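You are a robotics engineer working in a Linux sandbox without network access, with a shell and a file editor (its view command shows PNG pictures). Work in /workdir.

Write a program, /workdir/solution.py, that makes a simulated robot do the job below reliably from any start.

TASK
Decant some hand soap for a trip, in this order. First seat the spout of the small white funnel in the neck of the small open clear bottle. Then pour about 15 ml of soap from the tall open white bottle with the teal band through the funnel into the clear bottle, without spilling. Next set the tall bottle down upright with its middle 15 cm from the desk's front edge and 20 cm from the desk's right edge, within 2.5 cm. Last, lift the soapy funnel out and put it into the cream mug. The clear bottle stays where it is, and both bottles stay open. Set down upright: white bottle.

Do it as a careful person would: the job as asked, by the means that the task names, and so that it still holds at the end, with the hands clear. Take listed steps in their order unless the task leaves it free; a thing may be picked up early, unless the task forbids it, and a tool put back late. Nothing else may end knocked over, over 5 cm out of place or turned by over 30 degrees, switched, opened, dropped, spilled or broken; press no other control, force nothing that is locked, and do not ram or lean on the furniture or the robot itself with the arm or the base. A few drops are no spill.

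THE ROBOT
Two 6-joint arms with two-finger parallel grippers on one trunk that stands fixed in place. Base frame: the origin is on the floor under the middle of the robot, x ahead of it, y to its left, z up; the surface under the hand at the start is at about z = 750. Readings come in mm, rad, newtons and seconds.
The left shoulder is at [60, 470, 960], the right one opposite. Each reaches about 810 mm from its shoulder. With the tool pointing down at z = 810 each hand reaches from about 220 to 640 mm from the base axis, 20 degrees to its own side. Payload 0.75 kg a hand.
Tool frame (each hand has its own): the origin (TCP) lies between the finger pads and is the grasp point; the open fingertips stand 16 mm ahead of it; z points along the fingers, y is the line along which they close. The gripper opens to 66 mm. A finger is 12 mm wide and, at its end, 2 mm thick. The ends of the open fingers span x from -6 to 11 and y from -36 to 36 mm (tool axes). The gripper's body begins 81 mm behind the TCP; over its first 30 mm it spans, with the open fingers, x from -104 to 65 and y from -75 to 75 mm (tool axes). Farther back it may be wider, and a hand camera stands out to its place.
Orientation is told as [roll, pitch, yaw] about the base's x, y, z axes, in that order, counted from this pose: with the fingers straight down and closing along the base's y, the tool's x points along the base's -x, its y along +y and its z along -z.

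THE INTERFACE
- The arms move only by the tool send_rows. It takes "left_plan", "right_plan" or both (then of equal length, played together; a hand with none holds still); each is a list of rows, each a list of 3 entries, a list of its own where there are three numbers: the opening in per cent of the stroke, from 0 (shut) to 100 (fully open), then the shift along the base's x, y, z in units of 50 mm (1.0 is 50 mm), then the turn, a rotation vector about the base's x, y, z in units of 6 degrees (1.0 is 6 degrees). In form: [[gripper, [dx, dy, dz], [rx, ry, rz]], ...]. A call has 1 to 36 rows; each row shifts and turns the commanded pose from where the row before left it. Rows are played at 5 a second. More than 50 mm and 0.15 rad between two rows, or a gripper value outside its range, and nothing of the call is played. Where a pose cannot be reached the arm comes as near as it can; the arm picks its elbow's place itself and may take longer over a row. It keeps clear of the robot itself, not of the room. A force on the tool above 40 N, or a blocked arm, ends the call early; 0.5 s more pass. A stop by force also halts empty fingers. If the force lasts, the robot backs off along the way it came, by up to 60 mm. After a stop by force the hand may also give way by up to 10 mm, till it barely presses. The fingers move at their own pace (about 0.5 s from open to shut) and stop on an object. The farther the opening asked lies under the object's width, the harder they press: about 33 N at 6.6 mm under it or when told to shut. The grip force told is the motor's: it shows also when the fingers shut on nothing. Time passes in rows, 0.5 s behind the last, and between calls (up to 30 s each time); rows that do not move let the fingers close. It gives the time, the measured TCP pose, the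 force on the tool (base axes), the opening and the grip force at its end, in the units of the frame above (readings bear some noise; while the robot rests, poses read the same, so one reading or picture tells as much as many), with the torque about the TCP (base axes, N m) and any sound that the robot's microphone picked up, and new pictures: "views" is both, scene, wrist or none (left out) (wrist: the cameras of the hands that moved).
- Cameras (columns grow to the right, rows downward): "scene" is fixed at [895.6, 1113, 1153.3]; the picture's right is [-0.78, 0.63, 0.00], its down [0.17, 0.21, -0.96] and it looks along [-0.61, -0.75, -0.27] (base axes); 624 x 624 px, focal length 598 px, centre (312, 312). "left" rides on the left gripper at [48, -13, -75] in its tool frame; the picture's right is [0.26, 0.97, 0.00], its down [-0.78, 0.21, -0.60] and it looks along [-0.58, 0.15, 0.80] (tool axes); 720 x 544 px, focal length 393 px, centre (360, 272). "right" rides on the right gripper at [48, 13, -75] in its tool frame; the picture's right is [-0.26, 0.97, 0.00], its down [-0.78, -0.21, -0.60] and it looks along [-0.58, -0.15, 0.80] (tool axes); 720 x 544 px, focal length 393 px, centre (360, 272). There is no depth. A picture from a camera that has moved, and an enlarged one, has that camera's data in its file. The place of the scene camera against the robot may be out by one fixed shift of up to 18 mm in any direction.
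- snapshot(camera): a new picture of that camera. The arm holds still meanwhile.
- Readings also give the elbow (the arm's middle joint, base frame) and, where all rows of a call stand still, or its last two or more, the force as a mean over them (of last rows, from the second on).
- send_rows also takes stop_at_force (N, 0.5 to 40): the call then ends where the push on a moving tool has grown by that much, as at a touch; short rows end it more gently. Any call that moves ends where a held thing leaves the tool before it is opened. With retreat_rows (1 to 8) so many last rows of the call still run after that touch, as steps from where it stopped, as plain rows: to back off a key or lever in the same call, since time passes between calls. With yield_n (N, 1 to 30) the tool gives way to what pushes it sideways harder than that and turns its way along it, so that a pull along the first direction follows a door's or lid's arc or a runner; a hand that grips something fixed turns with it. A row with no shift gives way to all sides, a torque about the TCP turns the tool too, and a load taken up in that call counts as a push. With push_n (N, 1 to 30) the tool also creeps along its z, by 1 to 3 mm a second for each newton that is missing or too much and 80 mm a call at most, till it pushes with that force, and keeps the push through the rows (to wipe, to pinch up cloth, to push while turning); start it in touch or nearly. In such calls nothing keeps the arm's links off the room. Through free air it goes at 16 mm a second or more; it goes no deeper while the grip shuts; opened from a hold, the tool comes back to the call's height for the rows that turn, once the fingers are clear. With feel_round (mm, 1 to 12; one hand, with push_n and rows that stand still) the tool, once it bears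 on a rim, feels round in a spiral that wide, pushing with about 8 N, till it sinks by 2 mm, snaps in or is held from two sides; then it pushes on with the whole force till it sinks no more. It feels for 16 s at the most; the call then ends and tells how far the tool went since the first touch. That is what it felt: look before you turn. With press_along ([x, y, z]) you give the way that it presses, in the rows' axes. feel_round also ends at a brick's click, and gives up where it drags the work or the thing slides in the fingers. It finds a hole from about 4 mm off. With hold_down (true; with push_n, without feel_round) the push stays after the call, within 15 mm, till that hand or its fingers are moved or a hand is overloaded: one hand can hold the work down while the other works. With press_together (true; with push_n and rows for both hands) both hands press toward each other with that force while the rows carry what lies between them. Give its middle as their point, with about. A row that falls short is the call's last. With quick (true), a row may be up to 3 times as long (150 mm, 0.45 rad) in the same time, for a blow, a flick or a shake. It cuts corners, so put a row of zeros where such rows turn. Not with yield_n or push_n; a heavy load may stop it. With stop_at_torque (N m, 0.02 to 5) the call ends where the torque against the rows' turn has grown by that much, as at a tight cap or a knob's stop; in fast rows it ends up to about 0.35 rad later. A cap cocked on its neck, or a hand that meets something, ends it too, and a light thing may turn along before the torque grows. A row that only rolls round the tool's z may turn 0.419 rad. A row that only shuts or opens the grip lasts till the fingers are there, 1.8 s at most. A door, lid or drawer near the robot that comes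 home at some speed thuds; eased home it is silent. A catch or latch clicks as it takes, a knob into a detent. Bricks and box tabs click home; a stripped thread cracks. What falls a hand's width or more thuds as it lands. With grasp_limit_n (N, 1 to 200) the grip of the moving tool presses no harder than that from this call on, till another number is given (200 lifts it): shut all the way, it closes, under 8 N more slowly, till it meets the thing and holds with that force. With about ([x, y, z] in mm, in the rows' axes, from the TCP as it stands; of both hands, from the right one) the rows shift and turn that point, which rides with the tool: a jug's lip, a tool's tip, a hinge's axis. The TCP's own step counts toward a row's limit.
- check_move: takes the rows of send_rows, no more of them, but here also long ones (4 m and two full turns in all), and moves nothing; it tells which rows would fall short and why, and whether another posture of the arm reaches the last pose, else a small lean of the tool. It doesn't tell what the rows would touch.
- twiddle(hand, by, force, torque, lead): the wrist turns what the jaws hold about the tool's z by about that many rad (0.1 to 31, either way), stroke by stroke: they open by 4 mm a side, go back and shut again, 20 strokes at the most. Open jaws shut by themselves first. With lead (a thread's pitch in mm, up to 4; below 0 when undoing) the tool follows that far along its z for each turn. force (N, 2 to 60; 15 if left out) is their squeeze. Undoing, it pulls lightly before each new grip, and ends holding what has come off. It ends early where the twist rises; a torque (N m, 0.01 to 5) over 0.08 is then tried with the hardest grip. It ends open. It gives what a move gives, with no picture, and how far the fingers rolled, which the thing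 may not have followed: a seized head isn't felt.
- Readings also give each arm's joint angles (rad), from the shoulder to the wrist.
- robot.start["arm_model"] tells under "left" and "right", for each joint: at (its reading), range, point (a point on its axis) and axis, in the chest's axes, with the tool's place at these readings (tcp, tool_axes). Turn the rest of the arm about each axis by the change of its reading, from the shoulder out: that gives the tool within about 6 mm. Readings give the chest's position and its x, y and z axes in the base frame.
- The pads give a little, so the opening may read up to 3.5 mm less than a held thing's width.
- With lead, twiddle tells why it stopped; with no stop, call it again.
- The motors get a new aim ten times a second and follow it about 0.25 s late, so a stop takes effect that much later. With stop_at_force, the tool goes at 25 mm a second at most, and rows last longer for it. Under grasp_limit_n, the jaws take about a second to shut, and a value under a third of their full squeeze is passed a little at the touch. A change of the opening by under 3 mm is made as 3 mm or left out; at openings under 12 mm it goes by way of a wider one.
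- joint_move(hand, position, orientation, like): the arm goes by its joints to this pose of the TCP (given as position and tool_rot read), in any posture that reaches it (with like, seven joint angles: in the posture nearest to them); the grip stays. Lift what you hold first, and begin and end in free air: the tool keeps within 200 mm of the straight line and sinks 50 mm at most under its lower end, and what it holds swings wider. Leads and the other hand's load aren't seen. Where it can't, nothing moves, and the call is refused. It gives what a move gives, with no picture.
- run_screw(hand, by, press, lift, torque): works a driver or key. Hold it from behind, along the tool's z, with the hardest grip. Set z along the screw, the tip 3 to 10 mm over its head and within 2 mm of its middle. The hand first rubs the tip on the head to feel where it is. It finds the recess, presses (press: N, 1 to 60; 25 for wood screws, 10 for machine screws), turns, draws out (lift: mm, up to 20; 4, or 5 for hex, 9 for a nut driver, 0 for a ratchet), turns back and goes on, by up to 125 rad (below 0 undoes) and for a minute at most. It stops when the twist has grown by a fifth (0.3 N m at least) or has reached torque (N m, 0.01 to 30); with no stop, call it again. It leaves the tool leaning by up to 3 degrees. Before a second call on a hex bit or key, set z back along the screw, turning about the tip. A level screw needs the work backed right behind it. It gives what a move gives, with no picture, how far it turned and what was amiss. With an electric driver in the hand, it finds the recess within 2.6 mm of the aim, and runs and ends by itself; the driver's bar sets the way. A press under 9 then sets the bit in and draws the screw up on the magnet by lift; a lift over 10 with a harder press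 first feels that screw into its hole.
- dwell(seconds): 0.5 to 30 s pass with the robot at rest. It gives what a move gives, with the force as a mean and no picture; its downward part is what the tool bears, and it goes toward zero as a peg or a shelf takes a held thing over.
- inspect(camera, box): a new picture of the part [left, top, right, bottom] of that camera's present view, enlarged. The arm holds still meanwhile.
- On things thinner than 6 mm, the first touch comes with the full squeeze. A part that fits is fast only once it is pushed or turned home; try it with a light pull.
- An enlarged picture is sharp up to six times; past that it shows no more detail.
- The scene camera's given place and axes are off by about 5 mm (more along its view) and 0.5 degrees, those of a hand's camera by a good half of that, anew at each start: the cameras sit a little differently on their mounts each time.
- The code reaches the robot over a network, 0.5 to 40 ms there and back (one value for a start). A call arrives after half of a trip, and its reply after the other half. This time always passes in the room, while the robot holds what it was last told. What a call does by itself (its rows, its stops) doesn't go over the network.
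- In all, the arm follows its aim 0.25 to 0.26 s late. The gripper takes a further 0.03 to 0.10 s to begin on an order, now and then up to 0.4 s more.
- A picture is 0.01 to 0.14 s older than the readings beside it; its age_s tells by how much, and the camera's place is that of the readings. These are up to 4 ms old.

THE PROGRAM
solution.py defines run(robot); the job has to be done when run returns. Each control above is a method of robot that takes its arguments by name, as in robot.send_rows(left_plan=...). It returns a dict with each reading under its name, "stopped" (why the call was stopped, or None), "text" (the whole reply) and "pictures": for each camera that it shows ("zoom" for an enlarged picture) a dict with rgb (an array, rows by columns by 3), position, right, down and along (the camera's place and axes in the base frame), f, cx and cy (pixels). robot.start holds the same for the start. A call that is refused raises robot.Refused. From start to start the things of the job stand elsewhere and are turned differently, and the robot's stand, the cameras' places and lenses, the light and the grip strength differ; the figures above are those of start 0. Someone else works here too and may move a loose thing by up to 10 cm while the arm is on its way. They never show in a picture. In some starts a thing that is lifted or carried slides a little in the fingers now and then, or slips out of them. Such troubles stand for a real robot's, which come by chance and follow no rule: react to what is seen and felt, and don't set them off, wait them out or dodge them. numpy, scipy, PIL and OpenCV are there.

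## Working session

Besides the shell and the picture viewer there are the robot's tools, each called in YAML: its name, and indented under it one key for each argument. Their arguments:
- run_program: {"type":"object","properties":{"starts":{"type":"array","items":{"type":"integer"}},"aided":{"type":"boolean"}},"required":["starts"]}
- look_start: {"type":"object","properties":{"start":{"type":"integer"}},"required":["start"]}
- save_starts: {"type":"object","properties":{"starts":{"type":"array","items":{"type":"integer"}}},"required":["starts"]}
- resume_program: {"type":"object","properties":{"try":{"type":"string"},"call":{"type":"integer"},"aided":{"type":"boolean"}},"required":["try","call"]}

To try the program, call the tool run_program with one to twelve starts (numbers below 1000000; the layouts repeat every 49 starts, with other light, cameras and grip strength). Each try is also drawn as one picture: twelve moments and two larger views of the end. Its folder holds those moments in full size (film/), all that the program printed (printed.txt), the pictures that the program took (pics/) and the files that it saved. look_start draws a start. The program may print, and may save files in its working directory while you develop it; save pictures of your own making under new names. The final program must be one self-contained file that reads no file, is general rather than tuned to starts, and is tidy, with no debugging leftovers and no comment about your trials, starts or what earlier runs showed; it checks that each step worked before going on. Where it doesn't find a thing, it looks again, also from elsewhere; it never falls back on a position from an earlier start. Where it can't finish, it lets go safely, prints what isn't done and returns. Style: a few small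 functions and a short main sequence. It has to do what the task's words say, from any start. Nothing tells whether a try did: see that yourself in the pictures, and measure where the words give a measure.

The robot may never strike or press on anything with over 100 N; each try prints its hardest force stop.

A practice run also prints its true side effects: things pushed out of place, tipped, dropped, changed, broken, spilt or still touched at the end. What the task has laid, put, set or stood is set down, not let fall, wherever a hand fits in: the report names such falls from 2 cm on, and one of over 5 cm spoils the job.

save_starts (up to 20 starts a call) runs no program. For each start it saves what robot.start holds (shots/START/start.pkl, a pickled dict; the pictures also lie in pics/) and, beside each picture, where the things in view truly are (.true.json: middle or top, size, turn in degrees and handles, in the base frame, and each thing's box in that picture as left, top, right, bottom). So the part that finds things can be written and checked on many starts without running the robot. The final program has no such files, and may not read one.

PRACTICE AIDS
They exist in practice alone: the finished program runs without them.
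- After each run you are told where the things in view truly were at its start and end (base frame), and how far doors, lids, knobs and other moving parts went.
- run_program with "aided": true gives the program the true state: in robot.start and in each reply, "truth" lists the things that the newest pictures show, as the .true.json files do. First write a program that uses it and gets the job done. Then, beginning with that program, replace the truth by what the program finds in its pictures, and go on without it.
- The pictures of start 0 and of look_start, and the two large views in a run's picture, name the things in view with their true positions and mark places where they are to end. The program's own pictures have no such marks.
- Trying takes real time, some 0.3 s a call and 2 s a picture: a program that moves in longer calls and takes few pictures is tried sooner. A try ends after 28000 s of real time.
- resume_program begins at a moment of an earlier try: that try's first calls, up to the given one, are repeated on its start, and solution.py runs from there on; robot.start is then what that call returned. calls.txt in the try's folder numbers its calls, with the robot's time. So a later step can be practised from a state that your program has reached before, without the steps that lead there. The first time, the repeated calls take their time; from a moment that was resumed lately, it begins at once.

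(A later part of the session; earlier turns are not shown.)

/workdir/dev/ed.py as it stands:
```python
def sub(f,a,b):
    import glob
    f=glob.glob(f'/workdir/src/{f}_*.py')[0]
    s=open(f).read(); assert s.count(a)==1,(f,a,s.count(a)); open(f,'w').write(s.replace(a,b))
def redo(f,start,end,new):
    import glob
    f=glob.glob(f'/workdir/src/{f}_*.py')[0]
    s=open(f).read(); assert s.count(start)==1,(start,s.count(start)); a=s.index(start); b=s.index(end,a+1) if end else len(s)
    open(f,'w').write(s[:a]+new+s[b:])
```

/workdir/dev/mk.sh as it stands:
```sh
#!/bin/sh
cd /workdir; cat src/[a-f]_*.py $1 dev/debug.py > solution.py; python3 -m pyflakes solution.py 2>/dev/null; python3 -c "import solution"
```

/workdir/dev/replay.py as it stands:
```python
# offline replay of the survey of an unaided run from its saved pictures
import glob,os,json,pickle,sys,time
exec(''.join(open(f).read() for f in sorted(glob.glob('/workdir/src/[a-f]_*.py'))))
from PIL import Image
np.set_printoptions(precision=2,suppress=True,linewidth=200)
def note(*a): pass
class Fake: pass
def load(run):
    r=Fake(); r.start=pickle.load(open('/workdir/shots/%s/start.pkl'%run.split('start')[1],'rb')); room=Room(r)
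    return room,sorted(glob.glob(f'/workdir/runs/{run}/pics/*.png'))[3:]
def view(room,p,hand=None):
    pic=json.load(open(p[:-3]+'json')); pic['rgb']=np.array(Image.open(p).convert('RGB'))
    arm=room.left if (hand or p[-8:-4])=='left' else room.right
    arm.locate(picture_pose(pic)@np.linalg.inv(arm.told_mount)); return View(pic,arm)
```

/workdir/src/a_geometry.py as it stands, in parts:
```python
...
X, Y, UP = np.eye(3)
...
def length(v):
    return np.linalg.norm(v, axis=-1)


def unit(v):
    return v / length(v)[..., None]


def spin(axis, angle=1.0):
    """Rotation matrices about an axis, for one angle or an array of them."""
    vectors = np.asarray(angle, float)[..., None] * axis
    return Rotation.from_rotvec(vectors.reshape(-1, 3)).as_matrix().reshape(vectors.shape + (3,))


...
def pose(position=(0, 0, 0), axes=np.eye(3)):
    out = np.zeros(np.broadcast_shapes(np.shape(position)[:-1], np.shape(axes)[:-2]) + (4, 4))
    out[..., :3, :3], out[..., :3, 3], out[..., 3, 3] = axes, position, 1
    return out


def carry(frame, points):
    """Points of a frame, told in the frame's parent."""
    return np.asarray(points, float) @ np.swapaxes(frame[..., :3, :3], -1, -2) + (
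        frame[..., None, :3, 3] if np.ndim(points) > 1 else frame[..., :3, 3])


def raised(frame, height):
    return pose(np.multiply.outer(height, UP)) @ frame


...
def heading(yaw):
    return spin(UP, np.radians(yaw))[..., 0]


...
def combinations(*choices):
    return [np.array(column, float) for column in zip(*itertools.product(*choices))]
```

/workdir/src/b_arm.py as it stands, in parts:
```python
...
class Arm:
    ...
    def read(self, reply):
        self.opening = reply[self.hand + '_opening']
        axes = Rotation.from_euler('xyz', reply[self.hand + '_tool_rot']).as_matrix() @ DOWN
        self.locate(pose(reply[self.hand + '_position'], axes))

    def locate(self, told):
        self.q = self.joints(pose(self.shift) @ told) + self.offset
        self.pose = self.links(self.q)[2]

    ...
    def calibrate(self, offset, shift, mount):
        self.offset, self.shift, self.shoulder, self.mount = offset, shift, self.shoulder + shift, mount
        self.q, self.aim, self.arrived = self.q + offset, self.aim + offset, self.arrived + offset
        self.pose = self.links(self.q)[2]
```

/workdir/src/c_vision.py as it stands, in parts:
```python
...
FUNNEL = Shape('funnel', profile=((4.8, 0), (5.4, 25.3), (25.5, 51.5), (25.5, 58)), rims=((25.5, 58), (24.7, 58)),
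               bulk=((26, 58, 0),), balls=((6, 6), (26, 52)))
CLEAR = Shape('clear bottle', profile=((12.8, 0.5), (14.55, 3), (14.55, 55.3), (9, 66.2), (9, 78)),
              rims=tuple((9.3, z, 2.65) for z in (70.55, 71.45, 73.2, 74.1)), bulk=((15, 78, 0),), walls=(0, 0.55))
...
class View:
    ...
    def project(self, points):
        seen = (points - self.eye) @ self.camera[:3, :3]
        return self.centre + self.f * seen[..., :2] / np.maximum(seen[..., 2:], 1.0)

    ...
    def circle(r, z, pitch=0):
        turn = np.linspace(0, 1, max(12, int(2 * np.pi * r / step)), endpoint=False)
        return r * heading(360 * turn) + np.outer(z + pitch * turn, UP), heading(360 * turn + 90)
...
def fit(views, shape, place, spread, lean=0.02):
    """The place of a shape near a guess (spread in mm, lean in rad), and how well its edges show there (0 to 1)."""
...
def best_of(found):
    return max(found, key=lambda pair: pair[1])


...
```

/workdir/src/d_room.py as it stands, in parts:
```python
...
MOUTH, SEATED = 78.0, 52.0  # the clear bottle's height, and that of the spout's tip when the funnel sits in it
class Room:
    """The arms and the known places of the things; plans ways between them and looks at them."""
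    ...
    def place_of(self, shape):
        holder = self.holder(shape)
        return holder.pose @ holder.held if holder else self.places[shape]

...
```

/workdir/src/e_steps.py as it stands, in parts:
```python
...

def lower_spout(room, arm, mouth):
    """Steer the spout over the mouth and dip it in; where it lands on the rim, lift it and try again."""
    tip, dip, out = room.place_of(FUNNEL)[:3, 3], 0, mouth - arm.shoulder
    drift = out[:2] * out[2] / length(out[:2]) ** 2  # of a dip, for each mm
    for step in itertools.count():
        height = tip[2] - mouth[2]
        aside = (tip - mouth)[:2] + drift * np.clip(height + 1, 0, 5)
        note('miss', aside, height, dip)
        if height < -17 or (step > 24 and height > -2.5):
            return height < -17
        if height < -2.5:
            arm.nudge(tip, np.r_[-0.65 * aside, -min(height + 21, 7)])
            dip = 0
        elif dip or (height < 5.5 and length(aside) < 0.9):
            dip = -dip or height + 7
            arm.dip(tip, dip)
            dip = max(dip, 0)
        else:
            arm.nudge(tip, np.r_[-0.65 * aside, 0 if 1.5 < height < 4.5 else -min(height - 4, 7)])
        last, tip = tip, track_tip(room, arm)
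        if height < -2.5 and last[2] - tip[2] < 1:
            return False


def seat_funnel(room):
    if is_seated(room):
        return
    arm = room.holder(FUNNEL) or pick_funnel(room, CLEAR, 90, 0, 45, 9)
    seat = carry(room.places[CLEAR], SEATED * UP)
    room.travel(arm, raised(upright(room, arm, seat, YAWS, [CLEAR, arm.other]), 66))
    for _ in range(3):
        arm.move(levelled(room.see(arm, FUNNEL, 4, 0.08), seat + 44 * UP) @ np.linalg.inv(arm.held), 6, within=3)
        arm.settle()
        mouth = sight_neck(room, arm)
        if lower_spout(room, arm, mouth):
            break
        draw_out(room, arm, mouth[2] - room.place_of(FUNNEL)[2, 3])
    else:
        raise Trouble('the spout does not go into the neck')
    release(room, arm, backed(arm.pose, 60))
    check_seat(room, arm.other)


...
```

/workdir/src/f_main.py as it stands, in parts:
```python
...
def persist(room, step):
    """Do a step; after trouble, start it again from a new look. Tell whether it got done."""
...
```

View /workdir/dev/m.png

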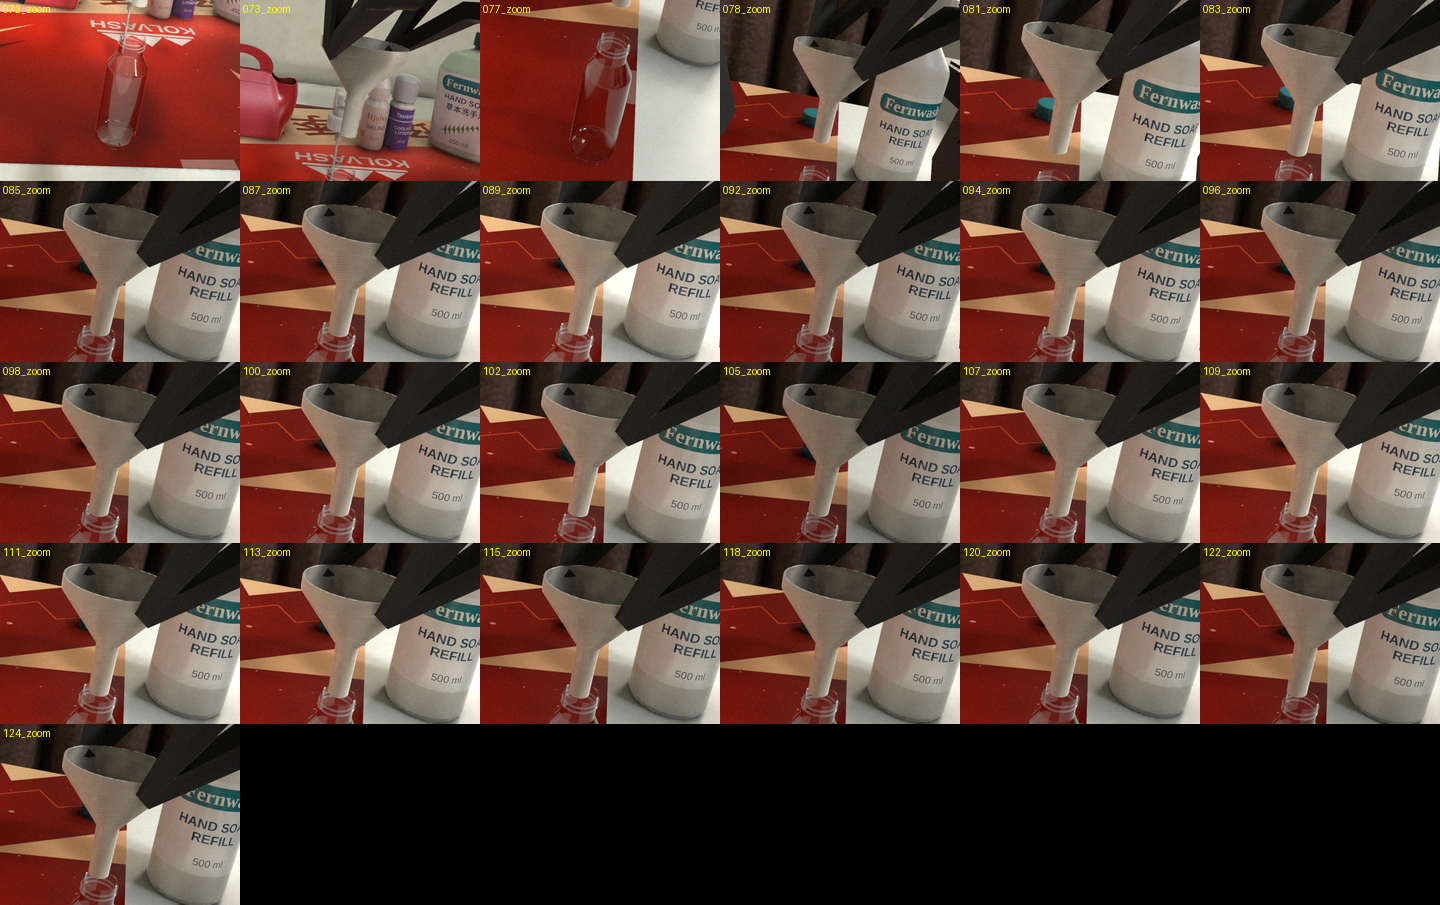

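```bash
cd /workdir; cat > dev/r4.py <<'E'
import glob,re,numpy as np,cv2
rows=[]
for f in sorted(glob.glob('/workdir/runs/05[1348]_*/notes.txt')+glob.glob('/workdir/runs/063_*/notes.txt')):
    rnd=0
    for l in open(f):
        w=l.replace('[',' ').replace(']',' ').split()
        if w[1]=='viewpoint': yaw,el=float(w[3]),float(w[4])
        if w[1]=='neck': rnd+=1; k=0
        if w[1]=='miss':
            a=np.array(w[2:4],float); h,d=float(w[4]),float(w[5]); u=np.array([np.cos(np.radians(yaw)),np.sin(np.radians(yaw))])
            if d>0: k+=1; rows.append((f.split('/')[3],rnd,k,a@u,a@[-u[1],u[0]],h,el,yaw))
R=np.array([r[1:] for r in rows]); ok=R[:,4]<-2.5
print(len(R),'dips',ok.sum(),'in; first dips',(R[:,1]==1).sum(),ok[R[:,1]==1].sum(), [(k,int((R[:,1]==k).sum()),int(ok[R[:,1]==k].sum())) for k in range(2,7)])
img=np.full((500,1000,3),255,np.uint8)
for j in (0,1):
    for r in (1,2,3): cv2.circle(img,(250+500*j,250),50*r,(200,200,200),1)
    for r,o in zip(R,ok):
        al=r[2]+(r[4]/np.tan(np.radians(r[5])) if j and not o else 0)
        if o or r[4]<2: cv2.circle(img,(int(250+500*j+50*r[3]),int(250-50*al)),4,(0,160,0) if o else (0,0,220),-1)
cv2.imwrite('/workdir/dev/m.png',img)
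by={}
for r in rows: by.setdefault((r[0],r[1]),[]).append('(%.1f %.1f|%.1f)'%r[3:6])
for k,v in by.items():
    if len(v)>3: print(k[0],k[1],*v)
E
python3 dev/r4.py
```

```text
157 dips 38 in; first dips 51 20 [(2, 31, 10), (3, 21, 3), (4, 16, 0), (5, 15, 2), (6, 12, 0)]
051_start105 1 (-1.7 -1.3|0.9) (0.6 -1.6|0.8) (-1.6 1.4|1.0) (-0.2 -1.1|1.0) (-0.9 -0.8|0.6) (-1.2 -0.7|0.5) (-1.4 -1.6|0.3)
051_start105 3 (0.0 -1.0|0.5) (0.2 0.0|0.8) (-0.6 -0.5|0.8) (-0.3 -0.6|1.1) (-0.5 0.2|1.4) (-0.4 -0.2|1.2) (-0.7 -0.5|1.4) (-0.7 -2.0|1.2)
051_start105 4 (-0.4 -0.6|-0.6) (-1.4 -1.5|-0.6) (-0.3 0.5|-0.6) (-0.6 -1.3|-0.7) (-1.0 -0.3|-0.8) (-1.2 1.1|-0.5)
051_start112 1 (-0.9 -0.9|0.7) (-1.5 -1.4|0.9) (-1.4 1.1|0.8) (-1.3 0.2|0.8) (-1.3 -1.3|0.8) (1.6 -0.3|1.0) (-0.2 -0.5|0.7)
051_start118 1 (-2.2 -1.0|-0.1) (0.6 -0.2|-0.5) (-0.7 -0.8|-0.7) (-0.8 -0.2|-0.9) (-1.5 -0.0|-0.8) (0.4 -0.9|-0.8)
053_start125 1 (-1.4 0.8|-0.4) (0.6 1.6|-0.6) (-0.5 -1.2|-0.6) (0.7 1.2|1.0) (0.3 0.2|-4.4)
053_start127 1 (0.2 -0.6|1.3) (-0.1 -0.4|1.3) (-0.6 -1.1|1.2) (-0.5 -0.9|1.1) (-0.8 -1.3|1.2) (0.5 -0.2|0.8) (0.1 1.4|-3.5)
053_start128 1 (0.1 -0.4|-0.4) (0.2 0.3|-0.1) (0.4 -0.5|1.0) (0.3 1.4|0.6)
053_start136 1 (-1.8 -0.6|0.5) (-0.1 -0.7|0.4) (-0.8 -0.2|0.5) (0.1 -1.4|0.5) (-0.3 -1.5|0.2) (1.1 1.4|0.9) (0.5 -0.3|0.9)
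053_start138 1 (-0.0 1.2|-0.5) (-0.6 1.3|-1.3) (-0.4 -0.5|-1.4) (-0.4 -0.5|-1.1) (-0.2 -0.5|-1.2) (-0.8 0.7|-1.2) (0.4 -0.7|-1.3)
053_start138 2 (0.9 1.2|-0.5) (-1.5 0.3|-0.4) (-0.9 0.7|0.7) (0.2 1.2|-0.5) (-0.7 0.9|-0.5)
058_start141 1 (-0.5 -0.9|-1.3) (-0.2 0.8|0.6) (0.0 0.7|2.0) (-0.3 0.4|-0.5) (-0.3 0.2|0.6) (0.4 -0.9|-1.1)
058_start142 2 (0.9 -0.1|-0.6) (-0.3 0.1|-0.3) (0.0 0.0|-0.1) (-0.1 0.8|-0.1) (0.7 -1.1|-0.2) (0.5 2.0|-0.2) (-0.6 0.3|-0.3)
058_start154 1 (-1.0 0.2|0.4) (-1.8 -1.1|0.0) (-0.3 -1.5|0.1) (-0.4 -1.4|0.5) (-0.6 -1.6|0.1) (-0.7 -1.2|0.2) (-0.7 -0.1|0.4) (1.2 0.0|-4.8)
063_start176 1 (-1.0 -0.2|0.5) (-0.4 0.2|-0.6) (-0.6 0.3|-0.4) (-2.1 0.3|-0.6) (0.0 0.8|0.3) (-0.4 -1.0|-0.6) (-0.4 -0.0|-5.1)
063_start178 1 (0.2 -0.6|-0.8) (0.5 -0.3|-0.5) (-0.5 -0.9|-0.5) (-0.9 0.1|-0.3) (0.5 1.2|-6.0)
```

View /workdir/dev/m.png

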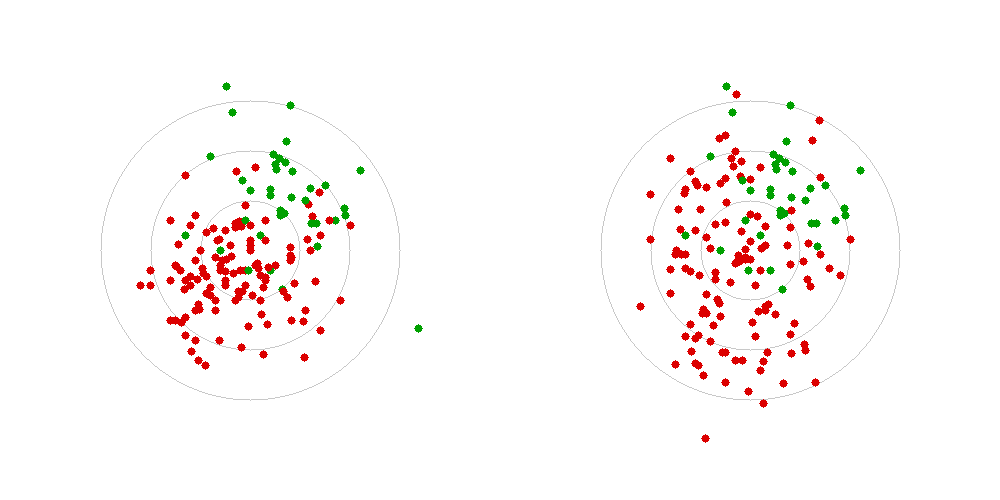

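```bash
cd /workdir; cat > dev/r5.py <<'E'
import glob,numpy as np
from scipy.optimize import minimize
rounds=[]
for f in sorted(glob.glob('/workdir/runs/05[1348]_*/notes.txt')+glob.glob('/workdir/runs/06[35]_*/notes.txt')):
    for l in open(f):
        w=l.replace('ax',' ').replace('[',' ').replace(']',' ').split()
        if w[1]=='viewpoint': hand,yaw,el=w[2],float(w[3]),float(w[4])
        if w[1]=='neck':
            side=1 if hand=='right' else -1; out=np.array(w[2:5],float)+[0,0,78]-[60,470*side,960]; drift=out[:2]*out[2]/(out[:2]@out[:2]); cur=[]; rounds.append(cur)
        if w[1]=='miss':
            a=np.array(w[2:4],float); h,d=float(w[4]),float(w[5]); u=np.array([np.cos(np.radians(yaw)),np.sin(np.radians(yaw))]); v=side*np.array([-u[1],u[0]])
            if d>0 and h<1.7:
                a=a+drift*(h+1 if h<-1 else 0); cur.append((a@u,a@v,h/np.tan(np.radians(el)),h<-2.5))
rounds=[np.array(r,float) for r in rounds if r]
g=np.mgrid[-4:4.01:.2,-4:4.01:.2].reshape(2,-1).T
def nll(p,k=None):
    ma,ml,sa,sl,rho,n,kk=p; k=kk if k is None else k; t=0
    prior=np.exp(-.5*(((g-[ma,ml])/[sa,sl])**2).sum(1)); prior/=prior.sum()
    for r in rounds:
        ok=r[:,3]>0; L=prior
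        if ok[0] : continue
        c=np.where(ok,r[~ok,2].mean(),r[:,2]); pos=r[:,:2]+np.outer(k*c,[1,0])
        P=.98/(1+np.exp((np.linalg.norm(g[:,None]-pos,axis=2)-rho)/abs(n)))+.005
        t-=np.log((prior*np.where(ok,P,1-P).prod(1)).sum()/(prior*(1-P[:,0])).sum())
    first=np.array([r[0] for r in rounds]); s=np.hypot(sa,k*1.1); pr=np.exp(-.5*(((g-[ma,ml])/[s,sl])**2).sum(1)); pr/=pr.sum()
    P=pr@(.98/(1+np.exp((np.linalg.norm(g[:,None]-first[:,:2],axis=2)-rho)/abs(n)))+.005)
    return t-np.log(np.where(first[:,3]>0,P,1-P)).sum()
print(len(rounds))
for k in (0,.35,.7,1):
    r=minimize(lambda p:nll([*p,.25,0],k),[0,0,1,.8,1.2],method='Nelder-Mead',options=dict(xatol=.02,fatol=.02)); print(k,r.x.round(2),round(r.fun,1))
E
python3 dev/r5.py
```

```text
51
0 [-0.    0.    1.27  0.87  1.24] 77.8
0.35 [0.   0.   1.36 0.81 1.28] 77.6
0.7 [-0.   -0.    1.53  0.82  1.4 ] 78.3
1 [-0.   -0.    1.7   0.91  1.54] 79.6
```

```bash
cd /workdir; cat > dev/r6.py <<'E'
import numpy as np
rng=np.random.default_rng(0); g=np.mgrid[-2.5:2.51:.25,-2.5:2.51:.25].reshape(2,-1).T
def sim(prior,w,k):
    N=[]
    for _ in range(3000):
        b=rng.normal(size=2)*[1.3,.85]; odds=np.exp(-.5*((g/prior)**2).sum(1)); n=0
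        while n<30:
            n+=1; p=g[odds.argmax()]+rng.normal(size=2)*.65
            if rng.random()<1/(1+np.exp((np.linalg.norm(p-b)-1.25)/.25)): break
            odds=odds*(1-k*np.exp(-((g-p)**2).sum(1)/w))
        N.append(n)
    N=np.array(N); return [round((N<=m).mean(),2) for m in (1,2,3,4,6,8)]
print('same aim',sim([1,1],1,0))
for prior in([1.1,1.1],[1.3,.85],[1,1],[1.3,1.3]):
    for w,k in((1.5,.85),(2.2,.85),(1.5,.6)): print(prior,w,k,*sim(prior,w,k))
E
python3 dev/r6.py
```

```text
same aim [np.float64(0.38), np.float64(0.56), np.float64(0.67), np.float64(0.73), np.float64(0.8), np.float64(0.83)]
[1.1, 1.1] 1.5 0.85 0.41 0.6 0.7 0.77 0.86 0.91
[1.1, 1.1] 2.2 0.85 0.4 0.6 0.71 0.79 0.88 0.92
[1.1, 1.1] 1.5 0.6 0.39 0.6 0.71 0.77 0.85 0.89
[1.3, 0.85] 1.5 0.85 0.39 0.6 0.71 0.8 0.88 0.93
[1.3, 0.85] 2.2 0.85 0.39 0.6 0.74 0.8 0.88 0.93
[1.3, 0.85] 1.5 0.6 0.4 0.6 0.71 0.78 0.88 0.92
[1, 1] 1.5 0.85 0.38 0.6 0.71 0.78 0.85 0.9
[1, 1] 2.2 0.85 0.4 0.6 0.72 0.8 0.87 0.91
[1, 1] 1.5 0.6 0.38 0.59 0.69 0.76 0.84 0.89
[1.3, 1.3] 1.5 0.85 0.39 0.6 0.71 0.78 0.87 0.91
[1.3, 1.3] 2.2 0.85 0.41 0.6 0.72 0.79 0.88 0.92
[1.3, 1.3] 1.5 0.6 0.39 0.59 0.72 0.79 0.86 0.9
```

```bash
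cd /workdir; cat > dev/r7.py <<'E'
exec(open('/workdir/dev/replay.py').read())
CASES={'187':((451,23),'left',[(72,73,77,78,133),(154,155,158,159,212),(236,237,241,242,294)]),
'188':((562,1),None,[(76,77,80,81,135),(155,156,159,160,213),(233,234,237,238,290)]),
'193':((497,1),None,[(75,76,80,81,136),(154,155,159,160,213),(234,235,238,239,292)])}
s=sys.argv[1]; xy,hand,rounds=CASES[s]; run='064_start'+s
room,pics=load(run); num=lambda p:int(os.path.basename(p).split('_')[0]); P={num(p):p for p in pics}; pics.sort(key=num)
calibrate(room.arms,[view(room,p) for p in pics[:12]])
if not hand: hand='left' if json.load(open(P[rounds[0][2]][:-3]+'json'))['along'][1]<0 else 'right'
foot=pose([*xy,750])
for a,fa,b,fb,end in rounds:
    V=lambda n:view(room,P[n],hand)
    views=[V(a),V(b)]; f0=locate([V(fa)],FUNNEL,raised(foot,96),7,.02)[0]; f1=locate([V(fb)],FUNNEL,f0,7,.02)[0]
    views[0].place(f1[:3,3]-f0[:3,3]); place=locate(views,CLEAR,foot,7,.012)[0]
    place,score=best_of(fit(views,CLEAR,place@pose(axes=spin(UP,t)),3,.012) for t in range(6)); mouth=carry(place,MOUTH*UP)
    print(s,hand,'mouth',mouth,round(score,2),'tie',f1[:3,3]-f0[:3,3],'ax',100*f1[:2,2]); f=raised(f1,-8); out=[]
    for n in sorted(n for n in P if fb<n<=end):
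        v=V(n); f=locate([v],FUNNEL,f,4,.01)[0]; ray=unit(f[:3,3]-v.eye); u=unit(ray[:2]); d=f[:3,3]-mouth; c=d-ray*d[2]/ray[2]
        if d[2]<2.2: out.append('%.1f(%.1f %.1f)'%(d[2],c[:2]@u,c[:2]@[-u[1],u[0]]))
    print('  h(along lat on the mouth plane):',*out)
E
(python3 dev/r7.py 187 > /tmp/a1 &  python3 dev/r7.py 188 > /tmp/a2; python3 dev/r7.py 193 >/tmp/a3; wait); cat /tmp/a1 /tmp/a2 /tmp/a3
```

```text
187 left mouth [451.53  23.61 828.8 ] 0.45 tie [0.32 1.4  0.88] ax [ 0.61 -0.37]
  h(along lat on the mouth plane): -0.2(-0.0 -0.3) 0.6(2.1 -1.0) -0.3(0.1 1.4) 0.8(2.8 -0.7) -0.6(0.0 0.3) 0.8(1.9 -0.6) 1.9(3.3 -0.4) -0.5(-0.2 0.6) -0.5(-0.9 0.9) -0.4(0.1 0.5) 1.6(2.7 0.8)
187 left mouth [451.21  23.31 829.63] 0.46 tie [1.17 0.7  0.42] ax [ 0.81 -0.61]
  h(along lat on the mouth plane): 1.7(0.5 0.3) -0.3(-1.1 -0.7) -1.2(-2.5 -0.3) 0.1(-0.6 -1.3) -1.4(-2.2 1.3) -1.3(-3.0 1.1) -1.0(-3.3 1.5) 0.9(0.8 1.0) -1.2(-2.8 1.1) 0.2(-1.1 0.0) -1.1(-2.5 0.1) 0.5(0.3 0.7) -1.2(-2.1 0.8) -0.8(-1.8 -0.6) -1.4(-4.2 0.5) 1.5(0.4 -0.3)
187 left mouth [450.48  22.52 828.45] 0.45 tie [0.15 1.09 0.35] ax [ 0.7  -0.46]
  h(along lat on the mouth plane): 0.1(-0.5 1.1) 0.1(0.0 2.5) 2.1(3.6 1.1) 0.1(1.0 1.1) 1.2(3.4 1.9) 0.1(0.6 0.2) 1.3(3.5 1.0) 0.1(0.7 1.2) -0.0(1.2 0.3)
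188 right mouth [561.03   6.67 822.38] 0.44 tie [ 3.12 -0.78 -4.68] ax [-0.93  0.88]
  h(along lat on the mouth plane): 0.7(0.5 0.1) 1.5(3.2 -0.9) 0.7(0.3 -1.6) 2.1(2.2 -2.3) 0.6(-0.8 -0.2) 0.7(0.3 -1.3) 0.5(-2.7 1.2) 0.7(-0.2 -0.0) 2.2(3.0 -0.8)
188 right mouth [561.39   6.29 822.24] 0.45 tie [ 3.53 -1.37 -3.93] ax [-0.95  1.34]
  h(along lat on the mouth plane): 2.1(3.4 -0.1) 0.8(0.2 0.1) 1.1(1.0 0.3) 0.6(-0.9 -0.1) 1.0(0.2 1.0) 0.7(-0.4 -0.3) 2.0(3.7 0.3) 0.8(0.3 -0.1) 1.1(1.4 -0.4) 0.7(-0.2 -0.6) 1.8(1.3 -1.1) 0.6(-0.8 0.2) 1.1(-0.0 0.2)
188 right mouth [561.61   6.28 822.04] 0.45 tie [ 3.89 -1.34 -4.24] ax [-0.55 -0.49]
  h(along lat on the mouth plane): 1.1(2.2 1.2) 0.8(0.9 -0.1) 0.8(0.4 -0.3) 0.9(-0.2 -0.7) 1.5(1.5 -1.0) 0.8(1.0 0.1) 1.7(2.7 0.1) 1.0(0.9 0.5)
193 right mouth [496.56   2.78 828.77] 0.45 tie [ 0.13  0.96 -1.12] ax [-0.13 -0.53]
  h(along lat on the mouth plane): 1.1(1.4 0.2) 0.0(0.3 0.2) 0.5(1.1 -0.2) 1.7(1.2 0.0) -1.2(-2.4 0.0) -1.3(-3.4 -0.8) 1.1(-0.4 0.1) -1.3(-4.8 -0.8) -1.3(-2.2 -0.8) -1.4(-3.6 -1.2) 2.0(1.1 0.4) 1.6(0.7 -0.7)
193 right mouth [496.28   2.95 826.52] 0.45 tie [-0.89  2.08 -1.69] ax [ 0.  -0.3]
  h(along lat on the mouth plane): 0.8(1.9 -1.0) 1.0(1.8 -0.3) 1.8(3.5 0.3) 0.9(3.2 -1.3) 1.1(1.5 -0.1) 0.8(1.1 -0.8) 0.9(2.9 -0.3) 0.8(2.2 -1.3)
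193 right mouth [496.33   0.87 828.25] 0.44 tie [-0.35  1.13 -1.01] ax [ 0.99 -0.88]
  h(along lat on the mouth plane): 2.1(2.2 0.3) 0.6(-0.0 0.6) 0.8(0.6 -0.2) -0.9(-3.2 -0.4) -1.0(-2.6 1.0) 1.0(0.6 1.0) 1.3(1.5 0.1) -1.2(-2.9 0.4) 2.1(2.4 0.7) -1.1(-2.5 -1.9) -1.3(-0.3 1.0) 0.9(4.5 1.7) -0.4(0.5 0.9) -1.1(-2.7 -0.6) 0.9(1.3 0.2)
```

```bash
cd /workdir; python3 - <<'E'
s=open('dev/r7.py').read()
s=s.replace("foot=pose([*xy,750])","foot=pose([*xy,750]); ims=[]; rounds=rounds[:2]")
s=s.replace("f=raised(f1,-8); out=[]","""f=raised(f1,-8); out=[]; cand=[]
    def crop(v,f=None):
        c=v.project(mouth[None]+[0,0,-2])[0]; sc=v.f/length(mouth-v.eye); k=360/(26*sc)
        M=np.array([[-k,0,180+k*c[0]],[0,-k,180+k*c[1]]]); im=cv2.warpAffine(np.clip((v.light/np.percentile(v.light,98))**.7*255,0,255).astype(np.uint8),M,(360,360),flags=cv2.INTER_CUBIC)
        for pts,col in [(carry(place,9*heading(np.arange(0,360,15))+MOUTH*UP),(0,255,255)),(mouth[None],(0,255,255))]+([(carry(f,4.8*heading(np.arange(0,360,20))),(255,255,0))] if f is not None else []):
            for u in v.project(pts)@M[:,:2].T+M[:,2]: cv2.circle(im,tuple(u.astype(int).tolist()),1,col,-1)
        return im
    ims+=[crop(views[0]),crop(views[1])]""")
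s=s.replace("        if d[2]<2.2:","        cand.append((round(d[2]+length(c[:2]),1),n,crop(v,f)))\n        if d[2]<2.2:")
s=s.replace("    print('  h(","    ims+=[c[2] for c in sorted(cand,key=lambda c:c[:2])[:2]]\n    print('  h(")
s+="\nImage.fromarray(np.vstack([np.hstack(ims[i:i+4]) for i in range(0,len(ims),4)])).save('/tmp/c%s.png'%s)\n"
open('dev/r8.py','w').write(s)
E
(python3 dev/r8.py 187 >/dev/null & python3 dev/r8.py 188 >/dev/null; wait); python3 -c "
from PIL import Image; import numpy as np
Image.fromarray(np.vstack([np.array(Image.open('/tmp/c%s.png'%s))[:h] for s,h in ((187,360),(188,720))])).save('/workdir/dev/m.png')"
```

```text
(no output)
```

View /workdir/dev/m.png

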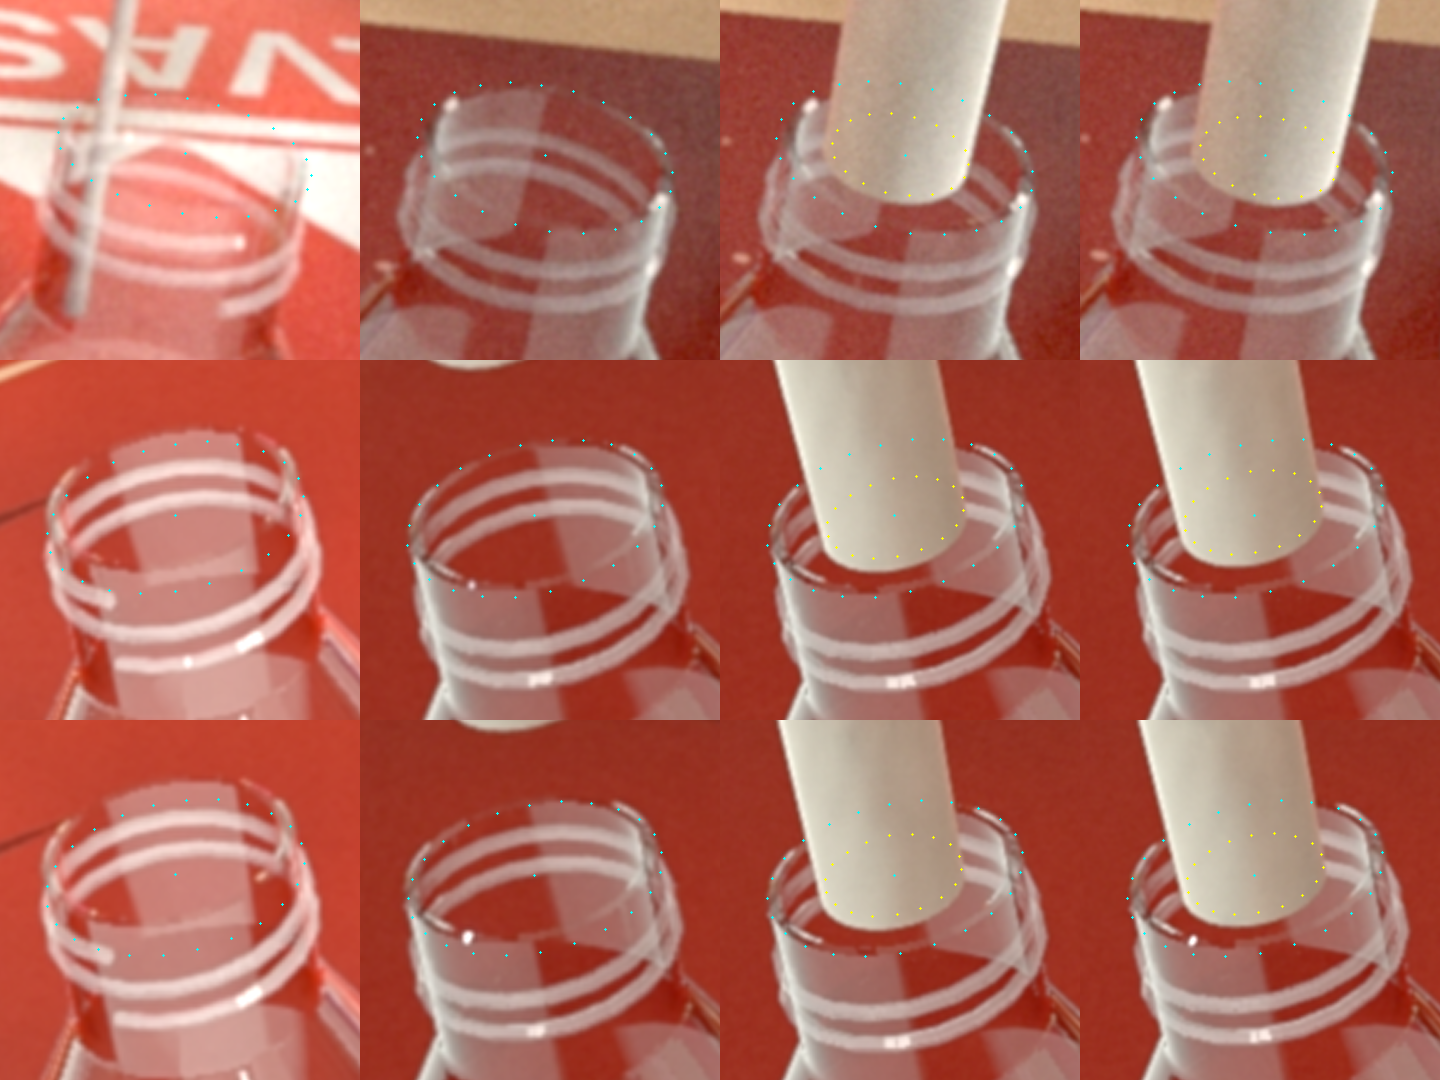

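```bash
cd /workdir; python3 - <<'E'
s=open('dev/r5.py').read()
s=s[:s.index("g=np.mgrid")]+'''
g=np.mgrid[-4:4.01:.25,-4:4.01:.25].reshape(2,-1).T
fails=np.concatenate([r[r[:,3]==0] for r in rounds]); print('mean/sd contact correction',fails[:,2].mean().round(2),fails[:,2].std().round(2),'mean failed pos',fails[:,:2].mean(0).round(2))
cm=np.mean([r[0,2] for r in rounds if not r[0,3]])
def nll(p,k):
    ma,ml,sa,sl,rho=p; t=0; S=lambda pos:.98/(1+np.exp((np.linalg.norm(g[:,None]-pos,axis=2)-rho)/.25))+.005
    N=lambda s:(lambda q:q/q.sum())(np.exp(-.5*(((g-[ma,ml])/[s,sl])**2).sum(1)))
    prior=N(sa)
    for r in rounds:
        ok=r[:,3]>0
        if ok[0] : continue
        c=np.where(ok,r[~ok,2].mean(),r[:,2])-cm; P=S(r[:,:2]+np.outer(k*c,[1,0]))
        t-=np.log((prior*np.where(ok,P,1-P).prod(1)).sum()/(prior*(1-P[:,0])).sum())
    first=np.array([r[0] for r in rounds]); P=N(np.hypot(sa,k*1.1))@S(first[:,:2])
    return t-np.log(np.where(first[:,3]>0,P,1-P)).sum()
for k in (0,.35,.7,1):
    r=minimize(nll,[.8,.3,1,.8,1.2],args=(k,),method='Powell',options=dict(xtol=.02,ftol=.001)); print(k,r.x.round(2),round(r.fun,1))
'''
open('dev/r9.py','w').write(s)
E
python3 dev/r9.py
```

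```text
mean/sd contact correction 0.09 1.2 mean failed pos [-0.46 -0.37]
0 [0.9  0.4  0.93 0.8  1.36] 71.4
0.35 [0.84 0.42 0.95 0.74 1.32] 71.3
0.7 [0.87 0.56 1.21 0.84 1.55] 73.2
1 [0.86 0.68 1.58 0.87 1.73] 75.4
```

```bash
cd /workdir; cat > dev/r10.py <<'E'
import glob,sys,numpy as np
R=[]
for f in sorted(sum((glob.glob('/workdir/runs/%s_*/notes.txt'%p) for p in sys.argv[1:]),[])):
    for l in open(f):
        w=l.replace('ax',' ').replace('[',' ').replace(']',' ').split()
        if w[1]=='viewpoint': hand,yaw=w[2],float(w[3])
        if w[1]=='neck': side=1 if hand=='right' else -1; k=0
        if w[1]=='miss':
            a=np.array(w[2:4],float); h,d=float(w[4]),float(w[5]); u=np.array([np.cos(np.radians(yaw)),np.sin(np.radians(yaw))]); v=side*np.array([-u[1],u[0]])
            if d>0: k+=1; R.append((*prev,a@u,a@v,h,k,side,yaw*side))
            prev=(a@u,a@v)
R=np.array(R); ok=R[:,4]<-2.5
print(len(R),'before the dip: in',R[ok,:2].mean(0).round(2),'out',R[~ok,:2].mean(0).round(2),'sd',R[:,:2].std(0).round(2))
print('failed landing - before',(R[~ok,2:4]-R[~ok,:2]).mean(0).round(2),(R[~ok,2:4]-R[~ok,:2]).std(0).round(2),'success',(R[ok,2:4]-R[ok,:2]).mean(0).round(2),R[ok,4].mean().round(1))
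for s in (1,-1):
    m=R[:,6]==s; print('side',s,m.sum(),ok[m].sum(),'first',(m&(R[:,5]==1)).sum(),ok[m&(R[:,5]==1)].sum(),'yaw',np.percentile(R[m,7],[10,50,90]),'fail land',R[m&~ok,2:4].mean(0).round(2))
E
python3 dev/r10.py '05[1348]' 063
```

```text
157 before the dip: in [0.22 0.07] out [-0.05 -0.01] sd [0.43 0.44]
failed landing - before [-0.4  -0.35] [0.77 0.8 ] success [0.77 0.35] -5.9
side 1 142 36 first 47 19 yaw [ 90. 100. 110.] fail land [-0.46 -0.36]
side -1 15 2 first 4 1 yaw [100. 100. 100.] fail land [-0.37 -0.43]
```

```bash
cd /workdir; export PYTHONPATH=$PYTHONPATH:dev; python3 - <<'E'
from ed import *
sub('e','''def lower_spout(room, arm, mouth):
    """Steer the spout over the mouth and dip it in; where it lands on the rim, lift it and try again."""
    tip, dip, out = room.place_of(FUNNEL)[:3, 3], 0, mouth - arm.shoulder
    drift = out[:2] * out[2] / length(out[:2]) ** 2  # of a dip, for each mm
    for step in itertools.count():
        height = tip[2] - mouth[2]
        aside = (tip - mouth)[:2] + drift * np.clip(height + 1, 0, 5)
        note('miss', aside, height, dip)
''','''def best_aim(mouth, eye, misses):
    """Where to dip the spout: just beyond the mouth's middle as an eye sees it, and away from where it met the rim."""
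    offsets = np.transpose(combinations(*[np.linspace(-3, 3, 25)] * 2))
    odds = np.exp(-length(offsets - unit((mouth - eye)[:2])) ** 2 / 2.5)
    for miss in misses:
        odds *= 1 - 0.8 * np.exp(-length(offsets - miss) ** 2 / 2)
    return mouth[:2] + offsets[odds.argmax()]


def lower_spout(room, arm, mouth, misses):
    """Steer the spout over the mouth and dip it in; where it lands on the rim, keep that in mind and try again."""
    tip, eye = room.place_of(FUNNEL)[:3, 3], (arm.other.pose @ arm.other.mount)[:3, 3]
    dip, out = 0, mouth - arm.shoulder
    drift = out[:2] * out[2] / length(out[:2]) ** 2  # of a dip, for each mm
    for step in itertools.count():
        height = tip[2] - mouth[2]
        if dip and height > -2.5:
            misses.append((tip - mouth)[:2])
        aside = tip[:2] - best_aim(mouth, eye, misses) + drift * np.clip(height + 1, 0, 5)
        note('miss', (tip - mouth)[:2] + drift * np.clip(height + 1, 0, 5), height, dip)
''')
sub('e','''    seat = carry(room.places[CLEAR], SEATED * UP)
''','''    seat, misses = carry(room.places[CLEAR], SEATED * UP), []
''')
sub('e','lower_spout(room, arm, mouth):\n            break','lower_spout(room, arm, mouth, misses):\n            break')
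E
cat > dev/x_seat.py <<'E'
_lower=lower_spout; N=[0]
def lower_spout(room,arm,mouth,misses):
    ok=_lower(room,arm,mouth,misses); print('in' if ok else 'FAILED','after',len(misses),'misses')
    if ok: N[0]+=1; misses.clear()
    return ok and N[0]>=2
def run(robot):
    room=Room(robot); persist(room,seat_funnel)
E
sh dev/mk.sh dev/x_seat.py; awk 'length>120' src/*.py
```

```text
(no output)
```

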